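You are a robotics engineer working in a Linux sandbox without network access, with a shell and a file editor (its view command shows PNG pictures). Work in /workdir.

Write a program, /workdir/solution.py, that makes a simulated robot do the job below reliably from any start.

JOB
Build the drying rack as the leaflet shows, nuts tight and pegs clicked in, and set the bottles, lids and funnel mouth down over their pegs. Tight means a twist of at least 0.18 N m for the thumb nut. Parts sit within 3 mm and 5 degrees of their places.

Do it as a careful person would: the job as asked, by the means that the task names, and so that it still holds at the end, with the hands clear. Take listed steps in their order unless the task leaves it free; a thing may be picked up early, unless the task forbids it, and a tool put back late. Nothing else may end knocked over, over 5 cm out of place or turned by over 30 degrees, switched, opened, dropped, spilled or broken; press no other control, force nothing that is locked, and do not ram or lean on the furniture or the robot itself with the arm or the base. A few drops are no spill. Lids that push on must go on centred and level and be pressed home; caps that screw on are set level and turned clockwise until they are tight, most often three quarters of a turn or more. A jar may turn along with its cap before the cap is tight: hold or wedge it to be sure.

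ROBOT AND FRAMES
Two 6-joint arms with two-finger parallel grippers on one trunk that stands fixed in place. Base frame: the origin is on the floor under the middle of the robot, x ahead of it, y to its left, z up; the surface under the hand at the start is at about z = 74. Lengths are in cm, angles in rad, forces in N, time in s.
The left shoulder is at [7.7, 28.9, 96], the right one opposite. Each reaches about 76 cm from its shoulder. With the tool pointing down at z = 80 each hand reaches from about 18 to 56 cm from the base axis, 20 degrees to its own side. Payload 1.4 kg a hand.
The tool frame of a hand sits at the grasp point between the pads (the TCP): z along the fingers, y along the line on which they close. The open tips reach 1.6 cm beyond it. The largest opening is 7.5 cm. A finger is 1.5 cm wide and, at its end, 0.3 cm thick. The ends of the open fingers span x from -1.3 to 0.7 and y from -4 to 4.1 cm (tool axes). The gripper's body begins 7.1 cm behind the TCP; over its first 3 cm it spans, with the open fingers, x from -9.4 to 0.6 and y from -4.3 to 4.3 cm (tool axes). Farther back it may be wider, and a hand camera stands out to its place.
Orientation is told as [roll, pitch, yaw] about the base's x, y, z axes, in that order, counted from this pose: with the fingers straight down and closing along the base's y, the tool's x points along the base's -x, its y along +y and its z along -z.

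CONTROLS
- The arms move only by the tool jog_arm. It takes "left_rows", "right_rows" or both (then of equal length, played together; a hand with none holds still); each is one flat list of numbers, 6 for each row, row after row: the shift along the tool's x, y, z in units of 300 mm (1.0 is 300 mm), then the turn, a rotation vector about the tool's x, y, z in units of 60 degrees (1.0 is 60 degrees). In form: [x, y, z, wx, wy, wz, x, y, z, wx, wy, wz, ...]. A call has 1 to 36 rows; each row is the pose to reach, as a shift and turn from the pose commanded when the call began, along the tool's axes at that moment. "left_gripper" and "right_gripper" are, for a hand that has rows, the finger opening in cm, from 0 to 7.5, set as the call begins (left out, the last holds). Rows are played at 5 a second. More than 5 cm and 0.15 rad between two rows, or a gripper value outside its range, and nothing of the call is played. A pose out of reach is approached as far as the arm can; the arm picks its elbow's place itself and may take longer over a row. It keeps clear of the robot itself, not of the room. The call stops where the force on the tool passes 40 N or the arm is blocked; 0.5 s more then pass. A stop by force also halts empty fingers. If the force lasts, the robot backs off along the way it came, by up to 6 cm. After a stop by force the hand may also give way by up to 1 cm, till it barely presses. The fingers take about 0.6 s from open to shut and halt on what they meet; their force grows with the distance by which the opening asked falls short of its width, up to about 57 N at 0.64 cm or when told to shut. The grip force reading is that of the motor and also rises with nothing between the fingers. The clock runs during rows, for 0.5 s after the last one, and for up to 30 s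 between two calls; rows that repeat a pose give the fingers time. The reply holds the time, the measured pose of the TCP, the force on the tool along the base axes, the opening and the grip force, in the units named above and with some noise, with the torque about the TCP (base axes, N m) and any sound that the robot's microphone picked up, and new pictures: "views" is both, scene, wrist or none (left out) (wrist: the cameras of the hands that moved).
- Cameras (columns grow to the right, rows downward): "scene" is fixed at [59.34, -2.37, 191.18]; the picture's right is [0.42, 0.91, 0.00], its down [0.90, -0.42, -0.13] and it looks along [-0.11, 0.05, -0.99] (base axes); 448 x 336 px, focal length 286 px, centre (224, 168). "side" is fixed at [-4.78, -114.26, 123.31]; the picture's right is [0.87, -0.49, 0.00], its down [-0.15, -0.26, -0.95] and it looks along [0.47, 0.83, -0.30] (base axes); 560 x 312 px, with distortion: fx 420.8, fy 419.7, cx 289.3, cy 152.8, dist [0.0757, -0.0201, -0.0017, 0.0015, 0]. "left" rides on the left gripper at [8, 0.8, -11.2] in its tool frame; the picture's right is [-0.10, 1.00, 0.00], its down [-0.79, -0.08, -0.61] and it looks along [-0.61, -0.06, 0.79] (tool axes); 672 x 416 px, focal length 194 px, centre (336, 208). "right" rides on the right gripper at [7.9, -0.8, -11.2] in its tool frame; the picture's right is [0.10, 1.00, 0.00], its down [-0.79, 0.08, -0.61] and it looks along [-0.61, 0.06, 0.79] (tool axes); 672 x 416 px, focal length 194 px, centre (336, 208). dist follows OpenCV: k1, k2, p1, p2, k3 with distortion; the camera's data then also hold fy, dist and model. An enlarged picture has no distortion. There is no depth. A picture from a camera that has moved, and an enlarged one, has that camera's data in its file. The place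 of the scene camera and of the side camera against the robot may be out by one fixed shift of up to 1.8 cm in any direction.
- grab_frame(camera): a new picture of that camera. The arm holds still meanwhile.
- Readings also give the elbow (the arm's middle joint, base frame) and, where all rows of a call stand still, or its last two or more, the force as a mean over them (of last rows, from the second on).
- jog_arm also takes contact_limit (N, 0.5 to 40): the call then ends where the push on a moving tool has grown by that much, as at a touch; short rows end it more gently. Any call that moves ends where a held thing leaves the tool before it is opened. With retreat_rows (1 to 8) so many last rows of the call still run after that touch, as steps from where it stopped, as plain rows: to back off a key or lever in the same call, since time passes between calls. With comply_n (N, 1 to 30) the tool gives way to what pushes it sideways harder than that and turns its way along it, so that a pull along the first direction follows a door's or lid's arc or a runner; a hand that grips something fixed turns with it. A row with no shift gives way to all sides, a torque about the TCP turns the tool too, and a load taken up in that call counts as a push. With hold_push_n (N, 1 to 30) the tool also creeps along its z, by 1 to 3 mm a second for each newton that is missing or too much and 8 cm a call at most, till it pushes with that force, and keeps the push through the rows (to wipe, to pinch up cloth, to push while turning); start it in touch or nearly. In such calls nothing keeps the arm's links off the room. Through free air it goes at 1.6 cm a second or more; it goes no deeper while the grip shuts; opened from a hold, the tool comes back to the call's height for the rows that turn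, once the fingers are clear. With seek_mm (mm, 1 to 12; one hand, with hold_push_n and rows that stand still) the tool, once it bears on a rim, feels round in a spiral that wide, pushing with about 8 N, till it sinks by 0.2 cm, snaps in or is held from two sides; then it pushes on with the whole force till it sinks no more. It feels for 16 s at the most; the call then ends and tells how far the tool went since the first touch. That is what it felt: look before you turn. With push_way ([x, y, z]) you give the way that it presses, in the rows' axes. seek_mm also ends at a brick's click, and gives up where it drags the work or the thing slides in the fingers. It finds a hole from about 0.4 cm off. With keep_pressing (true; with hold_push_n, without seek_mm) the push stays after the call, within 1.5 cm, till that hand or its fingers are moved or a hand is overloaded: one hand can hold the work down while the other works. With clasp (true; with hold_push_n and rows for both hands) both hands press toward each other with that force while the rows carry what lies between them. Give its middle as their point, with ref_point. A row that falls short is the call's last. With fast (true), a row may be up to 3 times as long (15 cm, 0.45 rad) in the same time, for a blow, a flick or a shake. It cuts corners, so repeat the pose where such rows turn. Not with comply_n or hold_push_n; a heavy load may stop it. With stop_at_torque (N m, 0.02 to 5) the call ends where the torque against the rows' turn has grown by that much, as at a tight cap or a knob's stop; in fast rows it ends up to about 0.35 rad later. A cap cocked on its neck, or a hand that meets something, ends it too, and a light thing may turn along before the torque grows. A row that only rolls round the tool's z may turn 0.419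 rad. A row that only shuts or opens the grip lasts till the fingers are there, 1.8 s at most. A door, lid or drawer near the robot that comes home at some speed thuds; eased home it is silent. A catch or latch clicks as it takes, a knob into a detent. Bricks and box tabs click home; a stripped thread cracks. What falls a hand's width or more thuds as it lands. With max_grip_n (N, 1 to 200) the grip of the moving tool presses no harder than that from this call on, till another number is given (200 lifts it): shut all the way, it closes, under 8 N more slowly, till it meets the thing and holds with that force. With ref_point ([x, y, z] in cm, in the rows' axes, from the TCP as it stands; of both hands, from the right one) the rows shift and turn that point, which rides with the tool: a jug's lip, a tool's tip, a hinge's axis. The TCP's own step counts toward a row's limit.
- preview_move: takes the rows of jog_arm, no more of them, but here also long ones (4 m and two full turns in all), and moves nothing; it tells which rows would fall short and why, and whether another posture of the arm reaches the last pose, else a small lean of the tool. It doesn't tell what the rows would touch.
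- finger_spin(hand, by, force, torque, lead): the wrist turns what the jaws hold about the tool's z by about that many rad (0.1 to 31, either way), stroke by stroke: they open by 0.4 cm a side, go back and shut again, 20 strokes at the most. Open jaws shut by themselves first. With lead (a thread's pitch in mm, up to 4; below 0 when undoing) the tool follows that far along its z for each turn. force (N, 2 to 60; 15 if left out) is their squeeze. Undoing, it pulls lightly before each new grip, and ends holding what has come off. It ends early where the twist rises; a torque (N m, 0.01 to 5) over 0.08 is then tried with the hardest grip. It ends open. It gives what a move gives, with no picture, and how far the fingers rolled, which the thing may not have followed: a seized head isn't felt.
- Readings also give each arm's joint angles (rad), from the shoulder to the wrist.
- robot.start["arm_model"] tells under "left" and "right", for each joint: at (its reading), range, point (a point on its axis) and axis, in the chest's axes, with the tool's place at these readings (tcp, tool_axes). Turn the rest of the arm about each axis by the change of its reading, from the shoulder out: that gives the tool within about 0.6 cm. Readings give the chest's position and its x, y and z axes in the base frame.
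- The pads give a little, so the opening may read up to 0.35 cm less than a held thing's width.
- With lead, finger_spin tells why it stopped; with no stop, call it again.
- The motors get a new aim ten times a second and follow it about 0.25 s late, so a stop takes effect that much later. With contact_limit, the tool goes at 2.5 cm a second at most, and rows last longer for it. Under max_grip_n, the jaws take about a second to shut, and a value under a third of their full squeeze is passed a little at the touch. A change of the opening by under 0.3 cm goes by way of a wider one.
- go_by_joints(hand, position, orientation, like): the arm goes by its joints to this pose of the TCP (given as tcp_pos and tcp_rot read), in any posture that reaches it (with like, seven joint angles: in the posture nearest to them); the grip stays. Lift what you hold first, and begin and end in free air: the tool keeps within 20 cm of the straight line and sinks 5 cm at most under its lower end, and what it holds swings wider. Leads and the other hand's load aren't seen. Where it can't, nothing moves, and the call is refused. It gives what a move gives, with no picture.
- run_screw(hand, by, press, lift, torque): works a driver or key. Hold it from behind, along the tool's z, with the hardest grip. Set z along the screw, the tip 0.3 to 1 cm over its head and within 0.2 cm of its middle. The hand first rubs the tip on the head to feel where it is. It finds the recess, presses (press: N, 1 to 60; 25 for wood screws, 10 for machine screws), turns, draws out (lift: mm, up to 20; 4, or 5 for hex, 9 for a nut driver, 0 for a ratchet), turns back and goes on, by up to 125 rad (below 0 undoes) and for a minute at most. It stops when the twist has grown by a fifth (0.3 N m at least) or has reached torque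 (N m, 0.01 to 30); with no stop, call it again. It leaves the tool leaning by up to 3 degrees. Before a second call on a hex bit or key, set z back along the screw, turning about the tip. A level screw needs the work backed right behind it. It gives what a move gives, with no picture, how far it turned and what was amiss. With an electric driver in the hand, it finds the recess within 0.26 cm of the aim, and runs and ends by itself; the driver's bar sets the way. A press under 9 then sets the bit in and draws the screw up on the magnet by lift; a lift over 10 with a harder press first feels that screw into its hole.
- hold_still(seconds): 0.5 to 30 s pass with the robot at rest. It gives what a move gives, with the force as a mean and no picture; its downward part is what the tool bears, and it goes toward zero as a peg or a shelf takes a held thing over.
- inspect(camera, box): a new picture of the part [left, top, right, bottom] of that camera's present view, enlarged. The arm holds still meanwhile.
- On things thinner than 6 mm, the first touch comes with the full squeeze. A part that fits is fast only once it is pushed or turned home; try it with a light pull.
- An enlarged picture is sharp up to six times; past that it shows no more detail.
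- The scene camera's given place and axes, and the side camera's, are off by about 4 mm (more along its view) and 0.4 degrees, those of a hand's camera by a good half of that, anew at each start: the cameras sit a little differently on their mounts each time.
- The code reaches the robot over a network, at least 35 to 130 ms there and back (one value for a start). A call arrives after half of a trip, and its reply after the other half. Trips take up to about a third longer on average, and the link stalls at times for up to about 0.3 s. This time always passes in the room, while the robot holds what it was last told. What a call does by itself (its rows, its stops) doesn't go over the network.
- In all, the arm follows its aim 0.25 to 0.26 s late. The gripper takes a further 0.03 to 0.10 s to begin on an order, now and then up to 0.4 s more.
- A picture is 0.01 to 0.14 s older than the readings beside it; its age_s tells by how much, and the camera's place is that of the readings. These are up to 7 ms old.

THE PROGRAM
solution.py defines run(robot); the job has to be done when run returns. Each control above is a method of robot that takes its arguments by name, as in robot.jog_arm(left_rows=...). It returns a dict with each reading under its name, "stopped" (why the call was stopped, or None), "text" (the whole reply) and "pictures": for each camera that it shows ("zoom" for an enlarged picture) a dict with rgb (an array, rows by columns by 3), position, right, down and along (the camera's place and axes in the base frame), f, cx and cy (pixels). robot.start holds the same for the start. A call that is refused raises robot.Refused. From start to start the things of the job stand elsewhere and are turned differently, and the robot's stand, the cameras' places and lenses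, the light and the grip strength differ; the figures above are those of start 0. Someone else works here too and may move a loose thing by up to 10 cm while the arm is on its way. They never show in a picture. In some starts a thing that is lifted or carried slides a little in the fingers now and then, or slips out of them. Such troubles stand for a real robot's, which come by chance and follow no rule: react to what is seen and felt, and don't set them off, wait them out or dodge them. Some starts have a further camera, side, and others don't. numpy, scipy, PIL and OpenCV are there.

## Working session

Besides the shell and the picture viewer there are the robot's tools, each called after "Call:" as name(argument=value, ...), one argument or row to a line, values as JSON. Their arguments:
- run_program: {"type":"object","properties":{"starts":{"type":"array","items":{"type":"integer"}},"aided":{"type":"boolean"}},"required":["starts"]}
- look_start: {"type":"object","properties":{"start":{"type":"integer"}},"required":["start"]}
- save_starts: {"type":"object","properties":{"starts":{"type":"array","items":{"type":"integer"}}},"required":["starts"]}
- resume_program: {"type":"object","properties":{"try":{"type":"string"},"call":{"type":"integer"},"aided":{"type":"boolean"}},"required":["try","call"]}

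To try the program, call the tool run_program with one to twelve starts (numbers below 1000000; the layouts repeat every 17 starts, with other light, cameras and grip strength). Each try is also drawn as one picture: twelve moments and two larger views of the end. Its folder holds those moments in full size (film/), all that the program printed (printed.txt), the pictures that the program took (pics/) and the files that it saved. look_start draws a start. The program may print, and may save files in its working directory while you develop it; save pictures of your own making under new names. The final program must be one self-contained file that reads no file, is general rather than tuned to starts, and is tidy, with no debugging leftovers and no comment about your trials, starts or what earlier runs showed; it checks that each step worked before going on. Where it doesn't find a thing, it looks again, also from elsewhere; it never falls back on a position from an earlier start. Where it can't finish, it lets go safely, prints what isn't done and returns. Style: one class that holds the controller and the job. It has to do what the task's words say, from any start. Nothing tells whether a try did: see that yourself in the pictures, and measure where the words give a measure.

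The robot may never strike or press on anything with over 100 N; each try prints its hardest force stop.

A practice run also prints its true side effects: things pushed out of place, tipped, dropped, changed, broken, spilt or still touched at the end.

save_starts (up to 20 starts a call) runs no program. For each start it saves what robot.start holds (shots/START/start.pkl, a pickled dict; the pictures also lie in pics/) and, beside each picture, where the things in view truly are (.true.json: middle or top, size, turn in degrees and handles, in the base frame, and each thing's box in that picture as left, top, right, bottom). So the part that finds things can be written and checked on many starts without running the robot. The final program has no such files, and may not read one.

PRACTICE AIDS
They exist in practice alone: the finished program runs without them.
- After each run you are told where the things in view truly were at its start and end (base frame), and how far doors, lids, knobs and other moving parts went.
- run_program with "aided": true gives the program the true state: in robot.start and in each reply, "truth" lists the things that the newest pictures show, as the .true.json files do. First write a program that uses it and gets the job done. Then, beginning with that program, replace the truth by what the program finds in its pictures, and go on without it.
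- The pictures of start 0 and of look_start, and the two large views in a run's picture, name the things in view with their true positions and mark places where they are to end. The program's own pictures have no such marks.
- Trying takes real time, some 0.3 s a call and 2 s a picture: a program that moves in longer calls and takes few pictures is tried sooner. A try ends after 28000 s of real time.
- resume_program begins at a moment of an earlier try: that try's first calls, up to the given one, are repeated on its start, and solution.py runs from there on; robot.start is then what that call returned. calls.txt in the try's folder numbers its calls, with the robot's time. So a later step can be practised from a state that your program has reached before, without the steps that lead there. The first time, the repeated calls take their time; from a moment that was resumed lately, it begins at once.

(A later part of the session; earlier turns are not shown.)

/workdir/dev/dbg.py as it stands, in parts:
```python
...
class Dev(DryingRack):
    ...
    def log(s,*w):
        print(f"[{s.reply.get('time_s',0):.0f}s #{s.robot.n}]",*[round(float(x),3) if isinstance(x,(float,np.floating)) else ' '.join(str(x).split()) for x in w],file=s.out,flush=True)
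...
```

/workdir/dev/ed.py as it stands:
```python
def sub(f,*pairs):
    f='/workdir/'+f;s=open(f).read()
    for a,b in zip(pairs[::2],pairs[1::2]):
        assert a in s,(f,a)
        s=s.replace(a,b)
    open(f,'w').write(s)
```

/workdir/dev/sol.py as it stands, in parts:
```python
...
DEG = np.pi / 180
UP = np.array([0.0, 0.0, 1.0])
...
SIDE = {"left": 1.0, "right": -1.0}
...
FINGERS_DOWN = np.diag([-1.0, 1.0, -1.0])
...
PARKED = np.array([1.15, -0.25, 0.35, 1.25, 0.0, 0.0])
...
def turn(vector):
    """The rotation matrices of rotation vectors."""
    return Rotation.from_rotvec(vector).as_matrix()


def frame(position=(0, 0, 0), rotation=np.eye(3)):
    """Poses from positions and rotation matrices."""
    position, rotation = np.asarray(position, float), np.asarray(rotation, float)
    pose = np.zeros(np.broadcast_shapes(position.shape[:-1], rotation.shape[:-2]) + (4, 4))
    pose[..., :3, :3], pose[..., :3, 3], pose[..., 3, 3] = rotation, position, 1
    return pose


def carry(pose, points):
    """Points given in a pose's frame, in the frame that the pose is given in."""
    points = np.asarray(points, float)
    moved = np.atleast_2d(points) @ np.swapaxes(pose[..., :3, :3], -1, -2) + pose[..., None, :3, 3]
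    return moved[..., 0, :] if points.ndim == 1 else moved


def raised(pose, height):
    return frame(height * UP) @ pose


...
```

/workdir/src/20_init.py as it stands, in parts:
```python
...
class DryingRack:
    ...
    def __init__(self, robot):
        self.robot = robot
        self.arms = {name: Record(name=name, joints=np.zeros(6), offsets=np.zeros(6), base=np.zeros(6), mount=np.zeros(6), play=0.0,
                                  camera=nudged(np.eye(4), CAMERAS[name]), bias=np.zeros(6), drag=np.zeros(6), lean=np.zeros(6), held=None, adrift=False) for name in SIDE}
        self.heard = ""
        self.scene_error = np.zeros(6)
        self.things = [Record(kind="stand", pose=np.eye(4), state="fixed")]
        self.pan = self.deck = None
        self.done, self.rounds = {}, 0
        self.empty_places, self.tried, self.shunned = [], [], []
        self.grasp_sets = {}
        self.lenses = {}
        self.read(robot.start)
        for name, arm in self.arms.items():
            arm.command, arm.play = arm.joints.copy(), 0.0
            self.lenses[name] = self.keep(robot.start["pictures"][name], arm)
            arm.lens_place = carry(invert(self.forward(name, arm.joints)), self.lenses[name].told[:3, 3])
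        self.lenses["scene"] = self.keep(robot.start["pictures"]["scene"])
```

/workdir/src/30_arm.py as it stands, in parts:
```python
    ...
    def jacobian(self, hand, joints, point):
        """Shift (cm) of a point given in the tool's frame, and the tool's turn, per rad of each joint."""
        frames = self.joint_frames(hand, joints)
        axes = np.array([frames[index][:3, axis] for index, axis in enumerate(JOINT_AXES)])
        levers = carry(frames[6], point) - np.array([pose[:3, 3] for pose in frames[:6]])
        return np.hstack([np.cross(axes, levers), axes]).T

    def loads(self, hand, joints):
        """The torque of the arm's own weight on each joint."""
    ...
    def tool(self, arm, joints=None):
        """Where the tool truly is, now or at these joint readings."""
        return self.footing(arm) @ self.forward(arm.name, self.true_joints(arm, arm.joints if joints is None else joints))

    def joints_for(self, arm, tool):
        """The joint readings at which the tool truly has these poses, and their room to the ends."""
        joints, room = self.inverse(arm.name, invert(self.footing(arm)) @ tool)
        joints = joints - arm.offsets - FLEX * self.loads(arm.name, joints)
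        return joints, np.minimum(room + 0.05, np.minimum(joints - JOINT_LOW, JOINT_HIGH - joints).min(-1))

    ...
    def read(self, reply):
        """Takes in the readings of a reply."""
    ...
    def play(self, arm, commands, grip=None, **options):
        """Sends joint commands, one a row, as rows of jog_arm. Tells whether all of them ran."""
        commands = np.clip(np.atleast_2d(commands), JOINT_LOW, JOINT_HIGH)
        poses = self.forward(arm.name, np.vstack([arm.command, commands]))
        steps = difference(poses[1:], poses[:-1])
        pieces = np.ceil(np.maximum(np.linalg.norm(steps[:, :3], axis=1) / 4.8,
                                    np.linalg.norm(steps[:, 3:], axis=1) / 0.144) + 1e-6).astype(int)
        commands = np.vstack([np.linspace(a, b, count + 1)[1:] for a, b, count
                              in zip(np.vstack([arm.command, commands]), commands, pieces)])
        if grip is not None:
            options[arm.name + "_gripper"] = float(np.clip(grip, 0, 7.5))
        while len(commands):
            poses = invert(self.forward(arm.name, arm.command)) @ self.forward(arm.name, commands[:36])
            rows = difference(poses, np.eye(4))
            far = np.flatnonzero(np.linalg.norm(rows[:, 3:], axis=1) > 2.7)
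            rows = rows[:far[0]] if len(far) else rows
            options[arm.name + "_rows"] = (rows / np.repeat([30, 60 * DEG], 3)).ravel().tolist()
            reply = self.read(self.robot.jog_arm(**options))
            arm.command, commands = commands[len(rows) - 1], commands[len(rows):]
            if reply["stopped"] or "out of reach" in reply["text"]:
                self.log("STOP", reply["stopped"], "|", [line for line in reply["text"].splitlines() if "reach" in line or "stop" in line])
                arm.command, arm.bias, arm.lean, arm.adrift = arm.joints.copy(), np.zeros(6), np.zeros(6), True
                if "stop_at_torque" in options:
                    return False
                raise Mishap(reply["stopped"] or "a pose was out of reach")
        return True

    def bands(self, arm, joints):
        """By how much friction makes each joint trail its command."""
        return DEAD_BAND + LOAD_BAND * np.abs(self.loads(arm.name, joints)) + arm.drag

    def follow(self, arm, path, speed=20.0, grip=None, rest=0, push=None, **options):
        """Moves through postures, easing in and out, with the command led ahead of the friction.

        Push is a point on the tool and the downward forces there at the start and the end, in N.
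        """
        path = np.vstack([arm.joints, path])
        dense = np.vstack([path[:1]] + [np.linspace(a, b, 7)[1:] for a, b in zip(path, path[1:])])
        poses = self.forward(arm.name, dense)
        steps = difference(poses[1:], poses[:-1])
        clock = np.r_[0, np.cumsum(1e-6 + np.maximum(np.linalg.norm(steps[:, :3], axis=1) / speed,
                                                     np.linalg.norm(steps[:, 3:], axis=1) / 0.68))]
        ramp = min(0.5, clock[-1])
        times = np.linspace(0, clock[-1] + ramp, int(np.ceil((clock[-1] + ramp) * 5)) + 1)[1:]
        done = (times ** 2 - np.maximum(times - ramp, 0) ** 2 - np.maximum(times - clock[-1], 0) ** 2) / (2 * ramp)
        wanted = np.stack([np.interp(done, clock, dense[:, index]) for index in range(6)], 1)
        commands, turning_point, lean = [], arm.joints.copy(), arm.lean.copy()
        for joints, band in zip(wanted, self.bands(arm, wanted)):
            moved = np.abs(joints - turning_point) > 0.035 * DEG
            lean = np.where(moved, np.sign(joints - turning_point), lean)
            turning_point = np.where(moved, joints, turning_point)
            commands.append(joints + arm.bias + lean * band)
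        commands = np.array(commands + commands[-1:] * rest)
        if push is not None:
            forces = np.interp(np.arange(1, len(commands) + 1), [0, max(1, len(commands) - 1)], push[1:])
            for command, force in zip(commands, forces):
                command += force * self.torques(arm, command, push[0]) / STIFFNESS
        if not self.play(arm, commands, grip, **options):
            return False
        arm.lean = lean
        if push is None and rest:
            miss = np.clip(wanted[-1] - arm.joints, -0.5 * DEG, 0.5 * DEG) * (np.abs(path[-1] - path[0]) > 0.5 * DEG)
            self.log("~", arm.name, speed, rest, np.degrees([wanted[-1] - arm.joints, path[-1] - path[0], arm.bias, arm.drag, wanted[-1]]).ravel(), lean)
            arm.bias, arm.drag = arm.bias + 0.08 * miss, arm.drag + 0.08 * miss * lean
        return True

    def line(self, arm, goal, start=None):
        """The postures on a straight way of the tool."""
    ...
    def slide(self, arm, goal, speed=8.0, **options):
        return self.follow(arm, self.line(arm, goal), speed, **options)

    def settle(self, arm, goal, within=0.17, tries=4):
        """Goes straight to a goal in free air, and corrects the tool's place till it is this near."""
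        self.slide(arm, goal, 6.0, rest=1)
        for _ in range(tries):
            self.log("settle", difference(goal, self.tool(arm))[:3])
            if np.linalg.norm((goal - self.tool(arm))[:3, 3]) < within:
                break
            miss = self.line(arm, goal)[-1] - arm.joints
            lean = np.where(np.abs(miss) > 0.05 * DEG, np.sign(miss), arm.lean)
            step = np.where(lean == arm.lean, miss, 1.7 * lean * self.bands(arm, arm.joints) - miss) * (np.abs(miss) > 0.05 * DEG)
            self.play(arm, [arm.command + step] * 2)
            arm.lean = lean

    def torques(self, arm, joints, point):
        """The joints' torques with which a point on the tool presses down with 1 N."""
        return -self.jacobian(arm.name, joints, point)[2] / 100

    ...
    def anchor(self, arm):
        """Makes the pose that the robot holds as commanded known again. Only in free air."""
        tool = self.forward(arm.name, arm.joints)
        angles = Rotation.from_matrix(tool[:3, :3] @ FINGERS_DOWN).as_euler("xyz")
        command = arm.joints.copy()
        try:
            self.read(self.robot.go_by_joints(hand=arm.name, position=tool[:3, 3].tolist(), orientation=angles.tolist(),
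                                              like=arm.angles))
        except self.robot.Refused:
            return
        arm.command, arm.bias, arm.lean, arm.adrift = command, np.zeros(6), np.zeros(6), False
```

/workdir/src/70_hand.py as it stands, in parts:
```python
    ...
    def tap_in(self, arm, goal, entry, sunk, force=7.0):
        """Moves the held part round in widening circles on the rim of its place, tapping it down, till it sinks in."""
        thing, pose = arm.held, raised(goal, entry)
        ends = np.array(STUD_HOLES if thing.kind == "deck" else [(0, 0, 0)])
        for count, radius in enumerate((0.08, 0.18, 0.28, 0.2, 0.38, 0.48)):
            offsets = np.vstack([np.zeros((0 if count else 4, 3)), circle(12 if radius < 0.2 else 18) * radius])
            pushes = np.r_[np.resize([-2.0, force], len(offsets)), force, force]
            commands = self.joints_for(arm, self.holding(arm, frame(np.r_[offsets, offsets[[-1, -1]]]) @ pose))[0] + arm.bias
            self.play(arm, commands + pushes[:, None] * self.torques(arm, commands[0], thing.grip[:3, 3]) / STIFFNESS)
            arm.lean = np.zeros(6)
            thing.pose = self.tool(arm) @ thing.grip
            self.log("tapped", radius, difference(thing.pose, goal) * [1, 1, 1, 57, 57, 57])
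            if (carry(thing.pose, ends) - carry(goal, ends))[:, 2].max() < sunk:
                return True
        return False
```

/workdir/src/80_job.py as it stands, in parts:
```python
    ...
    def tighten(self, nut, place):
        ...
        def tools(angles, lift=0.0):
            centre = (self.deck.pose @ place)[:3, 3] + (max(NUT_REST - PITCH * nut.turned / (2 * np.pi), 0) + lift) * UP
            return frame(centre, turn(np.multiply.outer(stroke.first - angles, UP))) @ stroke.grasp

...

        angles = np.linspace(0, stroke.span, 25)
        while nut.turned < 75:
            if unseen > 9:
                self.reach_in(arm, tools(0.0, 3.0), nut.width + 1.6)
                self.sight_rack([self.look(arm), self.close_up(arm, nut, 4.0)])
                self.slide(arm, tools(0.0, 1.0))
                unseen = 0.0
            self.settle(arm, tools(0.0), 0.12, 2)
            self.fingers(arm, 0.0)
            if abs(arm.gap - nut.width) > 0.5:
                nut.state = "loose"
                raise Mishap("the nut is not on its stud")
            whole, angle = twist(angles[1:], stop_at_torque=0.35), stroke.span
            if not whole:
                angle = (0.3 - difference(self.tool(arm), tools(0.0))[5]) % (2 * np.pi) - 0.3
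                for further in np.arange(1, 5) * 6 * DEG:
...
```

```bash
cd /workdir && cat src/55_survey.py src/40_vision.py
```

```text
    # ------------------------------------------------------------------ looking the table over

    def scene_pictures(self, middle):
        """Enlarged pictures of the scene camera that cover the table round a point."""
        corners = np.array(list(itertools.product((-15, 15), (-15, 15), (0,))))
        return [self.look(None, middle + [x, y, 0] + corners) for x, y in itertools.product((-12, 14), (-42, -14, 14, 42))]

    def hand_pictures(self, arm):
        """A wide picture of a hand's camera, and two enlarged ones of the half that the hand leaves free."""
        return [self.look(arm)] + [self.look(arm, box=[left, 20, left + 336, 228]) for left in (15, 321)]

    def tour(self, arm, middle):
        """The pictures that a hand takes at its stations, which differ a little from round to round."""
        side, groups = SIDE[arm.name], []
        for ahead, beside, height, yaw, tilt in np.array(STATIONS) + (0, 1, -1)[self.rounds % 3] * np.array([2, 4, 0, 25, 0]):
            place = [max(middle[0] + ahead, 26), middle[1] + side * beside, height]
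            tools = frame(place, turn(side * yaw * DEG * UP) @ turn(np.arange(tilt, 50, 5)[:, None] * [0, -DEG, 0]) @ FINGERS_DOWN)
            joints, room = self.inverse(arm.name, tools)
            if (room > 0.08).any():
                self.follow(arm, [joints[room > 0.08][0]], grip=7.5, rest=4)
                groups.append(self.hand_pictures(arm))
        self.park(arm)
        return groups

    def find_leaflet(self, views, overview):
        """The leaflet, known by the plan that is printed on it. It stands somewhere behind the pan."""
        plan, fits = Record(kind="plan", pose=None), []
        green = cv2.GaussianBlur(overview[0] @ SHAPES["deck"].tint.astype(np.float32), (0, 0), 10)
        behind = GRID - self.pan.pose[:2, 3]
        for row, column in peaks(green * (behind[..., 0] > 12) * (np.abs(behind[..., 1]) < 30), 16, 3, 0.1):
            place = np.r_[GRID[row, column], TABLE]
            shown = self.best_views(views, place + [-1, 0, 4], 5)
            fits += [self.locate(plan, level(*(place + [back, 10.2, 0])), spread(1.8, 1e-3, 1e-3, 0.12), shown, 6, 0.1)
                     for back in (-3, -7)]
        fit = max(fits, key=self.merit, default=None)
        self.log("leaflet", np.array([self.merit(one) for one in fits]), fit and fit.pose[:3, 3] - self.pan.pose[:3, 3])
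        if fit is not None and self.merit(fit) > 0.22:
            self.things.append(Record(kind="leaflet", state="fixed", pose=fit.pose))
        else:
            self.things.append(Record(kind="leaflet", state="fixed", pose=level(*(self.pan.pose[:3, 3] + [16, 0, 0]))))

    def look_round(self, middle):
        """Pictures of the table round a point, in groups by the camera's pose."""
        groups = [[self.look()] + self.scene_pictures(middle)]
        for arm in self.arms.values():
            groups += self.tour(arm, middle)
        self.rounds += 1
        return groups

    def search(self, kind, groups, height):
        """The pose of the pan, the deck or the block in the first group of pictures that shows it, or None."""
        return next((pose for pose in (self.find_landmark(kind, group, height) for group in groups) if pose is not None), None)

    def survey(self):
        """Calibrates the arms and the cameras, and finds everything on the table."""
        for arm in self.arms.values():
            self.follow(arm, [PARKED * [SIDE[arm.name], 1, 1, 1, 1, 1]], grip=0.3)
        self.things = self.things[:1]
        pose = self.search("pan", [[self.look()]], TABLE)
        if pose is None:
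            pose = self.search("pan", self.look_round(np.array([45, 0, TABLE])), TABLE)
        if pose is None:
            raise Mishap("the pan was not found")
        self.pan = Record(kind="pan", state="placed", pose=pose)
        self.things.append(self.pan)
        groups = self.look_round(pose[:3, 3])
        views = sum(groups, [])
        for arm in self.arms.values():
            self.sight_fingertips(arm, [view for view in views if view.arm is arm])
        for view in views:
            view.eye = self.eye(view)
        deck, block = (Record(kind=kind, state="loose", pose=self.search(kind, groups, LANDMARK_HEIGHTS[kind])) for kind in TRAYS)
        if deck.pose is None:
            raise Mishap("the deck was not found")
        self.things += [thing for thing in (deck, block) if thing.pose is not None]
        for shift, spin in ((1.0, 2.5 * DEG), (0.3, 0.4 * DEG)):
            sightings = [one for group in groups for one in self.sight_landmarks(
                group[:1] if shift == 1 and group[0].arm else group, *((shift, spin) if group[0].arm else (0.3, 0.003)))]
            misses = self.calibrate(sightings)
            self.log("calibrated", len(sightings), np.sqrt((misses ** 2).mean()), [np.degrees(arm.offsets) for arm in self.arms.values()])
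            for view in views:
                view.eye = self.eye(view)
        self.things += [Record(kind="tray", state="fixed", pose=level(*carry(thing.pose, TRAYS[thing.kind])[:2], TABLE, yaw_of(thing.pose)))
                        for thing in self.things if thing.kind in TRAYS]
        self.things += [Record(kind="stud", state="placed", pose=self.pan.pose @ frame(hole)) for hole in STUD_HOLES]
        self.find_leaflet(views, self.overview([view for group in groups for view in group[1:]], TABLE + 1.3))
        self.views = views
        self.find_all_parts(views)
        self.deck = deck
        self.save("survey")

    def move_rack(self, step):
        for thing in self.things:
            if thing.state in ("started", "placed"):
                thing.pose = step @ thing.pose

    def riders(self, thing):
        """What is fast to the seated deck, and so shows where it is."""
        return [other for other in self.things if thing is self.deck and thing.state == other.state == "placed"
                and other.kind in ("pan", "long peg", "short peg")]

    def find_again(self, thing, groups):
        """The pose of the pan, the deck or the block, where it was or elsewhere."""
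        views = [view for group in groups for view in (group[:1] if group[0].arm else group[1:])]
        fit = self.locate(thing, thing.pose, spread(0.5, 0.002, 0.05, 0.02), views, 5, 0.07, riders=self.riders(thing))
        self.log("again", thing.kind, self.merit(fit), difference(fit.pose, thing.pose))
        if self.merit(fit) > 0.22:
            return fit.pose
        things, self.things = self.things, [other for other in self.things if other.state == "fixed"]
        pose, self.things = self.search(thing.kind, groups, thing.pose[2, 3]), things
        if pose is None and thing.kind != "block":
            raise Mishap(f"the {thing.kind} was not found")
        return thing.pose if pose is None else pose @ level(0, 0, 0, np.pi * (thing.kind == "pan" and pose[0, 1] * thing.pose[0, 1] < 0))

    def still_there(self, thing, views):
        """Whether a part is about where it was last known to be. One that has left its seat counts as loose."""
        shown = self.best_views(views, carry(thing.pose, BULGES[thing.kind] * UP), 5, thing)
        fit = self.locate(thing, thing.pose, spread(0.3, 0.04), shown, 4, 0.07)
        step = difference(fit.pose, thing.pose)
        self.log("still there", thing.kind, thing.state, self.merit(fit), fit.points, step * [1, 1, 1, 57, 57, 57])
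        if thing.state == "placed":
            if fit.points < 100 or (self.merit(fit) > 0.5 * SURE[thing.kind] and np.abs(step * [1, 1, 1, 5, 5, 0]).max() < 0.7):
                return True
        thing.state = "loose"
        self.refit(thing, fit.pose)
        return self.merit(fit) - self.distrust(thing) > 0.9 * SURE[thing.kind]

    def take_stock(self, step):
        """Looks the table over again, and finds anew all that is not fast on the rack."""
        groups = self.look_round(self.pan.pose[:3, 3])
        views = sum(groups, [])
        base = self.deck if self.deck.state == "placed" else self.pan
        self.move_rack(self.find_again(base, groups) @ invert(base.pose))
        for thing in self.things:
            if thing.kind in TRAYS and thing.state == "loose":
                thing.pose = self.find_again(thing, groups)
        for thing in [thing for thing in self.things if thing.kind in COVERS or (thing.kind in COUNTS and thing.state == "loose")]:
            if not self.still_there(thing, views):
                self.things = [other for other in self.things if other is not thing]
        if step and self.missing(STEPS[step][0]):  # it may have dropped into its place
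            thing = Record(kind=STEPS[step][0], state="loose", pose=raised(self.deck.pose @ self.place(step), 0.2))
            if self.still_there(thing, views):
                self.things.append(thing)
        self.views = views
        self.find_all_parts(views)
        self.save(f"stock{self.rounds}")

    # ------------------------------------------------------------------ fitting shapes to pictures

    def eye(self, view):
        """The pose of the camera that took a picture: its axes are right, down and along."""
        if view.arm is None:
            return nudged(view.told, self.scene_error)
        tool = self.footing(view.arm) @ self.forward(view.arm.name, view.joints + view.arm.offsets)
        return tool @ nudged(np.eye(4), view.arm.mount) @ view.arm.camera

    def keep(self, picture, arm=None):
        """A picture, with what is needed to tell later from where it was taken."""
        axes = Rotation.from_matrix(np.c_[picture["right"], picture["down"], picture["along"]]).as_matrix()
        view = Record(arm=arm, told=frame(picture["position"], axes), focal=picture["f"], rgb=picture["rgb"],
                      centre=np.array([picture["cx"], picture["cy"]]), size=np.array(picture["rgb"].shape[1::-1]))
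        if arm is not None:
            view.joints = self.true_joints(arm, arm.joints) - arm.offsets
        view.eye = self.eye(view)
        view.hands = [piece for other in self.arms.values() if arm is None or arm is other
                      for piece in self.hand_pieces(invert(view.eye) @ self.tool(other), other.gap)]
        return view

    def look(self, arm=None, points=None, box=None):
        """A new picture from a hand's camera or the scene camera, enlarged round the points or to a box."""
        name = "scene" if arm is None else arm.name
        lens = self.lenses[name]
        if points is not None:
            if arm is not None:
                lens.joints = self.true_joints(arm, arm.joints) - arm.offsets
            lens.eye = self.eye(lens)
            pixels = np.clip(self.project(lens, points)[0], 0, lens.size)
            half = lens.size / 2 * np.clip((np.ptp(pixels, axis=0) / lens.size).max(), 0.2, 1)
            middle = np.clip((pixels.min(0) + pixels.max(0)) / 2, half, lens.size - half)
            box = np.r_[middle - half, middle + half].round() if half[0] < 0.45 * lens.size[0] else None
        for _ in range(4):
            if box is None:
                view = self.keep(self.read(self.robot.grab_frame(camera=name))["pictures"][name], arm)
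            else:
                view = self.keep(self.read(self.robot.inspect(camera=name, box=[int(edge) for edge in box]))["pictures"]["zoom"], arm)
            if arm is None:
                break
            before, arm.lens_place = arm.lens_place, carry(invert(self.forward(name, arm.joints)), view.told[:3, 3])
            if np.linalg.norm(arm.lens_place - before) < 0.17:
                break
            self.log("unsteady", arm.lens_place - before)
            self.read(self.robot.hold_still(seconds=0.6))
        return view

    @staticmethod
    def project(view, points):
        """The pixels at which points appear, and their depths."""
        local = (points - view.eye[:3, 3]) @ view.eye[:3, :3]
        return view.focal * local[..., :2] / np.maximum(local[..., 2:], 1e-3) + view.centre, local[..., 2]

    @staticmethod
    def rays(view, pixels):
        flat = (np.asarray(pixels, float) - view.centre) / view.focal
        return unit(np.concatenate([flat, np.ones(flat.shape[:-1] + (1,))], -1)) @ view.eye[:3, :3].T

    def on_plane(self, view, pixels, height):
        """Where the rays through pixels come to a height."""
        rays, origin = self.rays(view, pixels), view.eye[:3, 3]
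        return origin + rays * ((height - origin[2]) / np.minimum(rays[..., 2:], -1e-3))

    @staticmethod
    def hides(piece, pose, origin, points, margin=0.0, short=0.08):
        """Which sight lines from origin to the points run into a piece more than this short of them."""
        origin, ways = (origin - pose[:3, 3]) @ pose[:3, :3], (points - origin) @ pose[:3, :3]
        way = piece.middle - origin
        hidden = (ways @ way) ** 2 > (way @ way - (piece.radius + 2 * margin) ** 2) * (ways ** 2).sum(1)
        if hidden.any():
            slopes = ways[hidden] @ piece.planes[:, :3].T + 1e-12
            shares = (margin - piece.planes[:, 3] - piece.planes[:, :3] @ origin) / slopes
            enter, leave = np.where(slopes < 0, shares, 0).max(1), np.where(slopes > 0, shares, np.inf).min(1)
            hidden[hidden] = (enter < leave) & ((1 - enter) * np.linalg.norm(ways[hidden], axis=1) > short)
        return hidden

    @staticmethod
    def hand_pieces(tool, gap):
        """The pieces of a hand with their poses."""
        fingers = [tool @ frame([0, side * gap / 2, 0], np.diag([1, side, 1])) for side in (1, -1)]
        return list(itertools.product(FINGER, fingers)) + [(PALM, tool), (WRIST, tool)]

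    def covered(self, view, points, thing=None):
        """Which points are out of a picture, or behind the hand or another known thing."""
        pixels, depths = self.project(view, points)
        hidden = (depths < 2) | (pixels < 4).any(1) | (pixels > view.size - 4).any(1)
        origin, pieces = view.eye[:3, 3], []
        if hidden.all():
            return hidden
        sights = unit(points[~hidden] - origin)
        for other in self.things:
            if other is not thing and other.pose is not None:
                form = SHAPES[other.kind]
                way = other.pose[:3, :3] @ form.middle + other.pose[:3, 3] - origin
                if (sights @ way).max() ** 2 > way @ way - form.bound ** 2:
                    pieces += [(piece, other.pose, 0.0) for piece in form.pieces]
        pieces += [(piece, view.eye @ pose, 0.1 if view.arm else 0.8) for piece, pose in view.hands]
        for piece, pose, margin in pieces:
            if not hidden.all():
                hidden[~hidden] = self.hides(piece, pose, origin, points[~hidden], margin, 0.45)
        return hidden

    def outline(self, form, pose, view, count=110):
        """Points on the outline of a shape and on its holes, the outward way at each, and its tint."""
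        origin = carry(invert(pose), view.eye[:3, 3])
        edges, normals = [], []
        for piece in form.pieces:
            facing = (piece.planes[:, :3] @ origin + piece.planes[:, 3] > 0)[piece.sides]
            rim = facing[:, 0] != facing[:, 1]
            edges.append(piece.edges[rim])
            normals.append(piece.planes[piece.sides[rim], :3].sum(1))
        edges, normals = np.vstack(edges), np.vstack(normals)
        runs = edges[:, 1] - edges[:, 0]
        marks = np.r_[0, np.cumsum(np.linalg.norm(runs, axis=1))]
        share, index = np.modf(np.interp((np.arange(count) + 0.5) / count * marks[-1], marks, np.arange(len(marks))))
        index = index.astype(int)
        points = edges[index, 0] + share[:, None] * runs[index]
        outward = unit(np.cross(runs[index], points - origin))
        outward *= np.sign((outward * normals[index]).sum(1))[:, None]
        free = points[:, 2] > form.crisp_above
        for piece in form.pieces:
            free &= ~self.hides(piece, np.eye(4), origin, points + 0.03 * outward, short=-np.inf)
        points, outward = points[free], outward[free]
        tints = np.tile(form.tint, (len(points), 1))
        if len(form.holes) and origin[2] > form.holes[0, 2]:
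            ring = circle(14 if len(form.holes) > 1 else 24)
            rims = (form.holes[:, None, :3] + form.holes[:, None, 3:] * ring).reshape(-1, 3)
            spokes = np.tile(ring, (len(form.holes), 1))
            inward = unit(np.cross(np.cross(UP, spokes), rims - origin))
            inward *= -np.sign((inward * spokes).sum(1))[:, None]
            free = np.all([~self.hides(piece, np.eye(4), origin, rims + 0.03 * UP) for piece in form.pieces], 0)
            points, outward = np.vstack([points, rims[free]]), np.vstack([outward, inward[free]])
            tints = np.vstack([tints, np.ones((free.sum(), 3))])
        return carry(pose, points), outward @ pose[:3, :3].T, tints

    @staticmethod
    def sample(view, pixels, step):
        """The colours at pixels, blurred to suit this step between them."""
        places = (pixels - 0.5).reshape(len(pixels), -1, 2)
        low = np.clip(places.min((0, 1)) - 2 * step - 2, 0, view.size - 2).astype(int)
        high = np.clip(places.max((0, 1)) + 2 * step + 3, low + 2, view.size).astype(int)
        patch = cv2.GaussianBlur(view.rgb[low[1]:high[1], low[0]:high[0]].astype(np.float32), (0, 0), 0.6 * step)
        colours = cv2.remap(patch, (places - low).astype(np.float32), None, cv2.INTER_CUBIC, None, cv2.BORDER_REPLICATE)
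        return np.maximum(colours, 0).reshape(pixels.shape[:-1] + (3,))

    def probe(self, thing, pose, pivot, view, doubt, slack, lenient):
        """Looks across a thing's outline as far as its pose is in doubt.

        Gives for each point how it moves across with the pivot, and how much each place across looks
        like the thing's edge, both in steps that suit the doubt.
        """
        points, outward, tints = self.outline(SHAPES[thing.kind], pose, view)
        shown = ~self.covered(view, points, thing)
        if shown.sum() < 6:
            return None
        points, outward, tints = points[shown], outward[shown], tints[shown]
        pixels = self.project(view, points)[0]
        tangents = unit(self.project(view, points + 1e-3 * np.cross(outward, unit(points - view.eye[:3, 3])))[0] - pixels)
        moved = self.project(view, points + 1e-3 * outward)[0] - pixels
        normals = unit(moved - (moved * tangents).sum(1, keepdims=True) * tangents)
        gains = (moved * normals).sum(1, keepdims=True) * 1e3 * outward
        slopes = np.hstack([gains, np.cross(points - pivot[:3, 3], gains)])
        spreads = np.sqrt(((slopes @ doubt) * slopes).sum(1))
        step = max(0.75, np.sort(spreads)[len(spreads) * 4 // 5] / 6, slack * np.linalg.norm(gains, axis=1).mean())
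        across, beside = np.arange(-18, 19)[:, None, None] * step, np.array([-1.3, 0, 1.3])[:, None] * step
        strips = self.sample(view, pixels[:, None, None] + across * normals[:, None, None] + beside * tangents[:, None, None], step)
        slant, strips = np.linalg.norm(strips[:, 4:-4, 2] - strips[:, 4:-4, 0], axis=2), strips.mean(2)
        contrast = np.linalg.norm(strips[:, 4:-2] - strips[:, 2:-4], axis=2)
        logs = np.log(strips + 12)
        fitting = np.clip(((logs[:, :-6] - logs[:, 6:]) * tints[:, None]).sum(2), 0, 1)
        pale = np.clip(1.6 - 4 * np.ptp(logs[:, :-6], axis=2), 0, 1) * np.clip(strips[:, :-6].mean(2) / 30 - 2, 0, 1)
        fitting = np.maximum(np.where(tints.any(1, keepdims=True), fitting, pale), lenient)
        faint = 14 - lenient * np.clip(9 - 0.06 * strips[:, 4:-4].mean(2), 0, 9)
        before, middle, after = contrast[:, :-2], contrast[:, 1:-1], contrast[:, 2:]
        scores = ((middle > before) & (middle >= after)) * middle ** 2 / (middle ** 2 + faint ** 2 + slant ** 2) * fitting[:, 1:-1]
        places = np.arange(-14, 15) + 0.5 * (after - before) / np.maximum(2 * middle - before - after, 1e-6)
        return Record(slopes=slopes / step, spreads=spreads / step, scores=scores, step=step,
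                      places=np.where(scores > 0, places, 0), points=points, pixels=pixels, normals=normals)

    def locate(self, thing, guess, doubt, views, rounds=4, slack=0.025, lenient=0.0, riders=()):
        """Fits a thing's pose, with what rides on it, to pictures. Doubt is the covariance of the guess, as a step of nudged.

        Gives the pose, what the pictures alone tell of it (an inverse covariance), the share of the
        outline that lies on fitting edges, and the number of outline points in sight.
        """
        pose, prior, search = guess, invert(doubt), doubt
        members = [(thing, np.eye(4))] + [(rider, invert(thing.pose) @ rider.pose) for rider in riders]
        for count in range(rounds):
            probes = list(filter(None, (self.probe(member, pose @ place, pose, view, search, slack, lenient)
                                        for view in views for member, place in members)))
            if not probes:
                return Record(pose=guess, told=np.zeros((6, 6)), score=0.0, points=0)
            slopes, scores, places = (np.vstack([getattr(probe, name) for probe in probes])
                                      for name in ("slopes", "scores", "places"))
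            rows, gone = np.arange(len(scores)), difference(pose, guess)
            step = np.zeros(6)
            if count < rounds - 1:
                smooth = np.pad(cv2.GaussianBlur(scores, (9, 1), 1.3) * 3.2, ((0, 0), (1, 1)))
                few = rows[::1 + len(rows) // 200]
                for narrowing in (1.0, 0.3):
                    steps = step + narrowing * DICE @ np.linalg.cholesky(search).T
                    columns = np.clip(steps @ slopes[few].T + 15.5, 0, 30).astype(int)
                    merit = smooth.take(few * 31 + columns).mean(1)
                    step = steps[np.argmax(merit - 0.012 * (((gone + steps) @ prior) * (gone + steps)).sum(1))]
            for width in (2.0, 1.3, 0.9, 0.9):
                misses = places - (slopes @ step)[:, None]
                likely = scores * np.exp(-0.5 * (misses / width) ** 2)
                best = likely.argmax(1)
                weights = likely[rows, best]
                told = slopes.T @ (slopes * weights[:, None])
                step = step + np.linalg.solve(told + prior, slopes.T @ (weights * misses[rows, best]) - prior @ (gone + step))
            pose = nudged(pose, step)
            search = invert(told / 150 + invert(search) * 1.5)
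        return Record(pose=pose, told=told, score=weights.mean(), points=len(rows), probes=probes, misses=misses[rows, best],
                      weights=weights)
```

```bash
cd /workdir && cat dev/t_set.py dev/x2.py dev/ed.py dev/brief.sh; cat dev/off.py; ls runs | tail -12; ls shots
```

```text
def steps(s):
    rng=np.random.default_rng(1);data=[]
    for a in s.arms.values(): s.follow(a,[PARKED*[SIDE[a.name],1,1,1,1,1]],grip=3)
    for a in s.arms.values():
        n=0
        while n<16:
            sd=SIDE[a.name]
            T=frame([rng.uniform(32,50),sd*rng.uniform(0,48),92],turn(rng.uniform(-.9,.9)*UP)@turn([0,-rng.uniform(0,.8),0])@FINGERS_DOWN)
            j,room=s.joints_for(a,np.array([T,raised(T,3)]))
            if room.min()<.1: continue
            mode='ABCD'[n%4];n+=1
            s.follow(a,[j[1]],rest=2);s.slide(a,raised(T,.5),6.0,rest=2);s.slide(a,T,6.0,rest=1)
            target=s.line(a,T)[-1];band=s.bands(a,a.joints);off=a.bias.copy()
            rec=[(a.joints.copy(),a.command.copy(),(T-s.tool(a))[:3,3])]
            for it in range(3):
                miss=target-a.joints;lean=np.sign(miss);act=np.abs(miss)>.04*DEG;lag=a.command-a.joints-a.bias
                if mode=='A':
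                    edge=np.maximum(lean*lag,.8*band)
                    rows=np.linspace(a.joints+a.bias+lean*np.maximum(lean*lag,.6*band),target+a.bias+lean*edge,4)
                    rows=np.where(act,rows,a.command)
                elif mode=='B':
                    if it: off+=miss
                    rows=target+off+band*(np.array([3,-2.7,2.4,-2.1,1.8,-1.5,1.1,-.6,0]))[:,None]
                elif mode=='C':
                    if it: off+=miss
                    rows=target+off+band*np.repeat([1.6,-1.4,1.2,-1.0,.8,0],2)[:-1,None]
                else:
                    edge=np.where(lean*lag>0,np.maximum(lean*lag,.5*band),np.minimum(-lean*lag,band))
                    rows=np.where(act,[target+a.bias+lean*edge]*2,a.command)
                s.play(a,rows);a.lean=np.zeros(6)
                rec.append((a.joints.copy(),a.command.copy(),(T-s.tool(a))[:3,3]))
            s.read(s.robot.hold_still(seconds=1.0));rec.append((a.joints.copy(),a.command.copy(),(T-s.tool(a))[:3,3]))
            data.append((a.name,mode,target,band,a.bias.copy(),s.loads(a.name,target),rec))
            pickle.dump(data,open('set.pkl','wb'))
            s.slide(a,raised(T,3))
        s.follow(a,[PARKED*[SIDE[a.name],1,1,1,1,1]])
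from off import *
import glob
D={f:pickle.load(open(f,'rb')) for f in sorted(glob.glob('/workdir/runs/%s*/set.pkl'%sys.argv[1]))}
for m in 'ABCDEF':
    R=[d for v in D.values() for d in v if d[1]==m]
    if not R: continue
    E=np.array([[np.linalg.norm(r[2]) for r in d[-1]] for d in R])
    J=np.degrees([[d[2]-r[0] for r in d[-1]] for d in R])
    print(m,len(R),'median',np.median(E,0),'p90',np.percentile(E,90,0),'max',E.max(0));print('   joint rms',*np.sqrt((J**2).mean(0))[[0,1,3]], 'creep',np.abs(J[:,-1]-J[:,-2]).mean(0))
for f,v in D.items():
  for h in SIDE:
    L=np.array([np.abs(d[-1][0][1]-d[-1][0][0])/d[3] for d in v if d[0]==h]);print(f[-16:-8],h,'lag/band',np.median(L,0),L.std(0),'band',np.degrees(np.mean([d[3] for d in v if d[0]==h],0)))
def sub(f,*pairs):
    f='/workdir/'+f;s=open(f).read()
    for a,b in zip(pairs[::2],pairs[1::2]):
        assert a in s,(f,a)
        s=s.replace(a,b)
    open(f,'w').write(s)
#!/bin/bash
# brief.sh run  -> one line per step with mishaps/stops
cd /workdir/runs; for d in $1*; do echo "== $d $(tail -1 $d/out.txt | cut -c1-60) steps: $(grep -c 'SAVED [0-9]' $d/out.txt)"; awk '/\] STEP/{st=$4" "$5" "$6} /MISHAP|Error|Traceback/{print "   "st": "$0} /STOP/&&!/torque grew/{print "   "st": "$0}' $d/out.txt | cut -c1-${2:-190} | head -${3:-14}; cat $d/printed.txt | head -3; done
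# offline helpers
import sys,importlib,pickle,time
sys.path.insert(0,'/workdir/dev')
import numpy as np,cv2
from sol import *
import sol,data
np.set_printoptions(precision=2,suppress=True,linewidth=200)
KIND={'drip pan':'pan','peg deck':'deck','wide-mouth bottle':'bottle','deep lid':'lid','small funnel':'funnel','thumb nut':'nut','long peg':'long peg','short peg':'short peg'}
class Fake:
    Refused=Exception
    def __init__(s,start): s.start=pickle.load(open(f'/workdir/shots/{start%17}/start.pkl','rb'))
def rack(start,run='008'):
    s=DryingRack(Fake(start));truth,d=data.load(start,run);views=[]
    for tag,cam,p,j in d:
        a=s.arms.get(cam)
        if a: a.joints,a.play,a.gap=j
        v=s.keep(p,a);v.tag=tag;v.cam=cam;views.append(v)
    return s,truth,views
def tpose(t):
    k=KIND[t['name']];c=np.array(t['centre'],float)
    if k=='pan': return level(c[0],c[1],74,t['yaw']*DEG)
    if k=='deck': return level(c[0],c[1],c[2]-.4,t['yaw']*DEG)
    if k=='bottle': return along(c+[4.4,0,0],[-1,0,0])
    return level(c[0],c[1],c[2]-SHAPES[k].length/2)
def sig(*a): return np.diag(np.square(np.array(a,float))+1e-8)
def draw(s,view,items,scale=1,crop=None):
    im=view.rgb.copy()
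    if scale!=1: im=cv2.resize(im,None,fx=scale,fy=scale,interpolation=cv2.INTER_CUBIC)
    allp=[]
    for th,pose in items:
        P=s.outline(SHAPES[th.kind],pose,view)[0];P=P[~s.covered(view,P,th)]
        for u in s.project(view,P)[0]:
            allp.append(u*scale);cv2.circle(im,tuple(np.rint((u*scale-.5)*16).astype(int)),12,(255,0,255),-1,cv2.LINE_AA,4)
    if crop and allp:
        c=(np.min(allp,0)+np.max(allp,0))/2;h=max(np.ptp(allp,axis=0).max()/2*1.25,20)
        im=cv2.resize(cv2.getRectSubPix(im,(int(2*h),int(2*h)),tuple(c)),(crop,crop),interpolation=cv2.INTER_AREA)
    return im
def stations(V): return [V[:9]]+[V[i:i+3] for i in range(9,len(V),3)]
def calib(s,V,log=False):
    St=stations(V)
    for k in LANDMARK_HEIGHTS:
        t=s.find_landmark(k,St[0])
        if t: s.things.append(t)
        elif log: print('not found',k)
    for sh,sp in ((1,2.5*DEG),(.3,.4*DEG)):
        S=[]
        for st in St: S+=s.sight_landmarks(st,*((sh,sp) if st[0].arm else (.3,.003)))
        m=s.calibrate(S)
        for v in V: v.eye=s.eye(v)
    return S,m
def cal(st):
    s,truth,V=rack(st);s.scene_error,A,s.things=pickle.load(open(f'/workdir/dev/cal/{st}.pkl','rb'))
    for a,x in zip(s.arms.values(),A): a.offsets,a.base,a.mount=x
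    for v in V: v.eye=s.eye(v)
    T={t['name']:t for t in truth};s.fix=s.things[0].pose@invert(tpose(T['drip pan']))
    return s,truth,V
ALL=(0,1,2,3,5,6,8,10,12,13,15,16)
def dbg(path):
    d=pickle.load(open('/workdir/runs/'+path+'.pkl','rb'));s=DryingRack(Fake(0))
    v=Record(**d['view']);v.rgb=cv2.imdecode(d['rgb'],1);v.arm=d['arm'] and s.arms[d['arm']]
    v.hands=list(zip([FINGER[0],FINGER[0],FINGER[1],FINGER[1],PALM,WRIST]*2,d['hands']))
    s.things=[Record(kind=k,pose=p) for k,p in d['things']];t=Record(kind=d['kind'],pose=d['guess']);s.things.append(t)
    return s,t,v,d
def state(path):
    s=DryingRack(Fake(0));s.__dict__.update(pickle.load(open('/workdir/runs/'+path,'rb')));return s
def survey(run):
    s=state(run+'/state_survey.pkl');s.arms,s.scene_error,s.things,V=pickle.load(open('/workdir/runs/'+run+'/survey.pkl','rb'))
    s.pan=s.things[1]
    for v in V: v.rgb=cv2.imdecode(v.rgb,1)
    return s,V
DryingRack.log=lambda s,*a:None
DryingRack.show=lambda s,*a:None
036_start13
037_start13
038_start17
038_start18
038_start19
038_start20
038_start22
038_start23
038_start25
039_start22
039_start23
039_start25
0
1
10
11
12
13
14
15
16
2
3
4
5
6
7
8
9
```

```bash
cd /workdir && cat > /tmp/e1.py <<'EOF'
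import sys; sys.path.insert(0,'/workdir/dev')
from ed import sub
sub('src/20_init.py',
'bias=np.zeros(6), drag=np.zeros(6), lean=np.zeros(6), held=None, adrift=False)', 'drag=np.zeros(6), lean=np.zeros(6), held=None, adrift=False)')
sub('src/30_arm.py',
'arm.command, arm.bias, arm.lean, arm.adrift = arm.joints.copy(), np.zeros(6), np.zeros(6), True','arm.command, arm.lean, arm.adrift = arm.joints.copy(), np.zeros(6), True',
'commands.append(joints + arm.bias + lean * band)','commands.append(joints + lean * band)',
'''        """Moves through postures, easing in and out, with the command led ahead of the friction.

''','''        """Moves through postures, easing in and out, with the command led ahead of the friction.

        Where it rests at the end, it learns from its miss what the robot holds as commanded, and the friction.
''',
'''            miss = np.clip(wanted[-1] - arm.joints, -0.5 * DEG, 0.5 * DEG) * (np.abs(path[-1] - path[0]) > 0.5 * DEG)
            self.log("~", arm.name, speed, rest, np.degrees([wanted[-1] - arm.joints, path[-1] - path[0], arm.bias, arm.drag, wanted[-1]]).ravel(), lean)
            arm.bias, arm.drag = arm.bias + 0.08 * miss, arm.drag + 0.08 * miss * lean
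''','''            miss = np.clip(wanted[-1] - arm.joints, -0.7 * DEG, 0.7 * DEG) * (np.abs(path[-1] - path[0]) > 0.5 * DEG)
            self.log("~", arm.name, speed, rest, np.degrees([wanted[-1] - arm.joints, path[-1] - path[0], 0 * arm.drag, arm.drag, wanted[-1]]).ravel(), lean)
            arm.command, arm.drag = arm.command - 0.22 * miss, arm.drag + 0.08 * miss * lean
''',
'arm.command, arm.bias, arm.lean, arm.adrift = command, np.zeros(6), np.zeros(6), False','arm.command, arm.lean, arm.adrift = command, np.zeros(6), False')
s=open('/workdir/src/30_arm.py').read()
a=s.index('    def settle(');b=s.index('    def torques(')
s=s[:a]+'''    def trim(self, arm, goal, point, within):
        """Brings a point on the tool this near to its place at a goal. Only the wrist moves, as it sticks least."""
        for _ in range(3):
            miss = carry(goal - self.tool(arm), point) * [1, 1, 0.5]
            self.log("trim", miss)
            if np.linalg.norm(miss[:2]) < within:
                break
            slopes, step = self.jacobian(arm.name, arm.joints, point)[:3, 3:5] * [[1], [1], [0.5]], np.zeros(6)
            step[3:5] = np.clip(np.linalg.lstsq(slopes, miss, rcond=None)[0], -1.2 * DEG, 1.2 * DEG)
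            arm.lean = np.sign(step) * (np.abs(step) > 0.1 * DEG)
            self.play(arm, [arm.joints + step + 0.85 * arm.lean * self.bands(arm, arm.joints)] * 2)

    def settle(self, arm, goal, within=0.12):
        """Goes straight to a goal in free air, with care for the place of what the hand holds."""
        self.slide(arm, goal, 6.0, rest=1)
        self.trim(arm, goal, np.zeros(3) if arm.held is None else arm.held.grip[:3, 3], within)

'''+s[b:]
open('/workdir/src/30_arm.py','w').write(s)
sub('src/70_hand.py',' @ pose))[0] + arm.bias',' @ pose))[0]')
sub('src/80_job.py','self.settle(arm, tools(0.0), 0.12, 2)','self.settle(arm, tools(0.0))')
EOF
python3 /tmp/e1.py
cat > dev/t_set.py <<'EOF'
def steps(s):
    rng=np.random.default_rng(1);data=[]
    for a in s.arms.values(): s.follow(a,[PARKED*[SIDE[a.name],1,1,1,1,1]],grip=3)
    for a in s.arms.values():
        n=0
        while n<20:
            sd=SIDE[a.name]
            T=frame([rng.uniform(32,50),sd*rng.uniform(0,48),92],turn(rng.uniform(-.9,.9)*UP)@turn([0,-rng.uniform(0,.8),0])@FINGERS_DOWN)
            j,room=s.joints_for(a,np.array([T,raised(T,3)]))
            if room.min()<.1: continue
            mode='ABCD'[n%4];n+=1
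            s.follow(a,[j[1]],rest=2);s.slide(a,raised(T,.5),6.0,rest=2);s.slide(a,T,6.0,rest=1)
            target=s.line(a,T)[-1];band=s.bands(a,a.joints)
            rec=[(a.joints.copy(),a.command.copy(),(T-s.tool(a))[:3,3]*[1,1,0])]
            for it in range(3):
                miss=(T-s.tool(a))[:3,3]*[1,1,.5]
                if np.linalg.norm(miss[:2])>.06:
                    J=s.jacobian(a.name,a.joints,np.zeros(3))[:3,3:5]*[[1],[1],[.5]];step=np.zeros(6)
                    step[3:5]=np.linalg.lstsq(J,miss,rcond=None)[0];lean=np.sign(step)*(np.abs(step)>.1*DEG)
                    c=a.joints+step+dict(A=.85,B=.65,C=.85,D=1.05)[mode]*lean*band
                    if mode=='C': c=np.where(lean!=0,c,a.command)
                    s.play(a,[c]*2);a.lean=lean
                rec.append((a.joints.copy(),a.command.copy(),(T-s.tool(a))[:3,3]*[1,1,0]))
            s.read(s.robot.hold_still(seconds=1.0));rec.append((a.joints.copy(),a.command.copy(),(T-s.tool(a))[:3,3]*[1,1,0]))
            data.append((a.name,mode,target,band,0,s.loads(a.name,target),rec))
            pickle.dump(data,open('set.pkl','wb'))
            s.slide(a,raised(T,3))
        s.follow(a,[PARKED*[SIDE[a.name],1,1,1,1,1]])
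EOF
dev/build.sh dev/dbg.py dev/t_set.py
```

```text
(no output)
```

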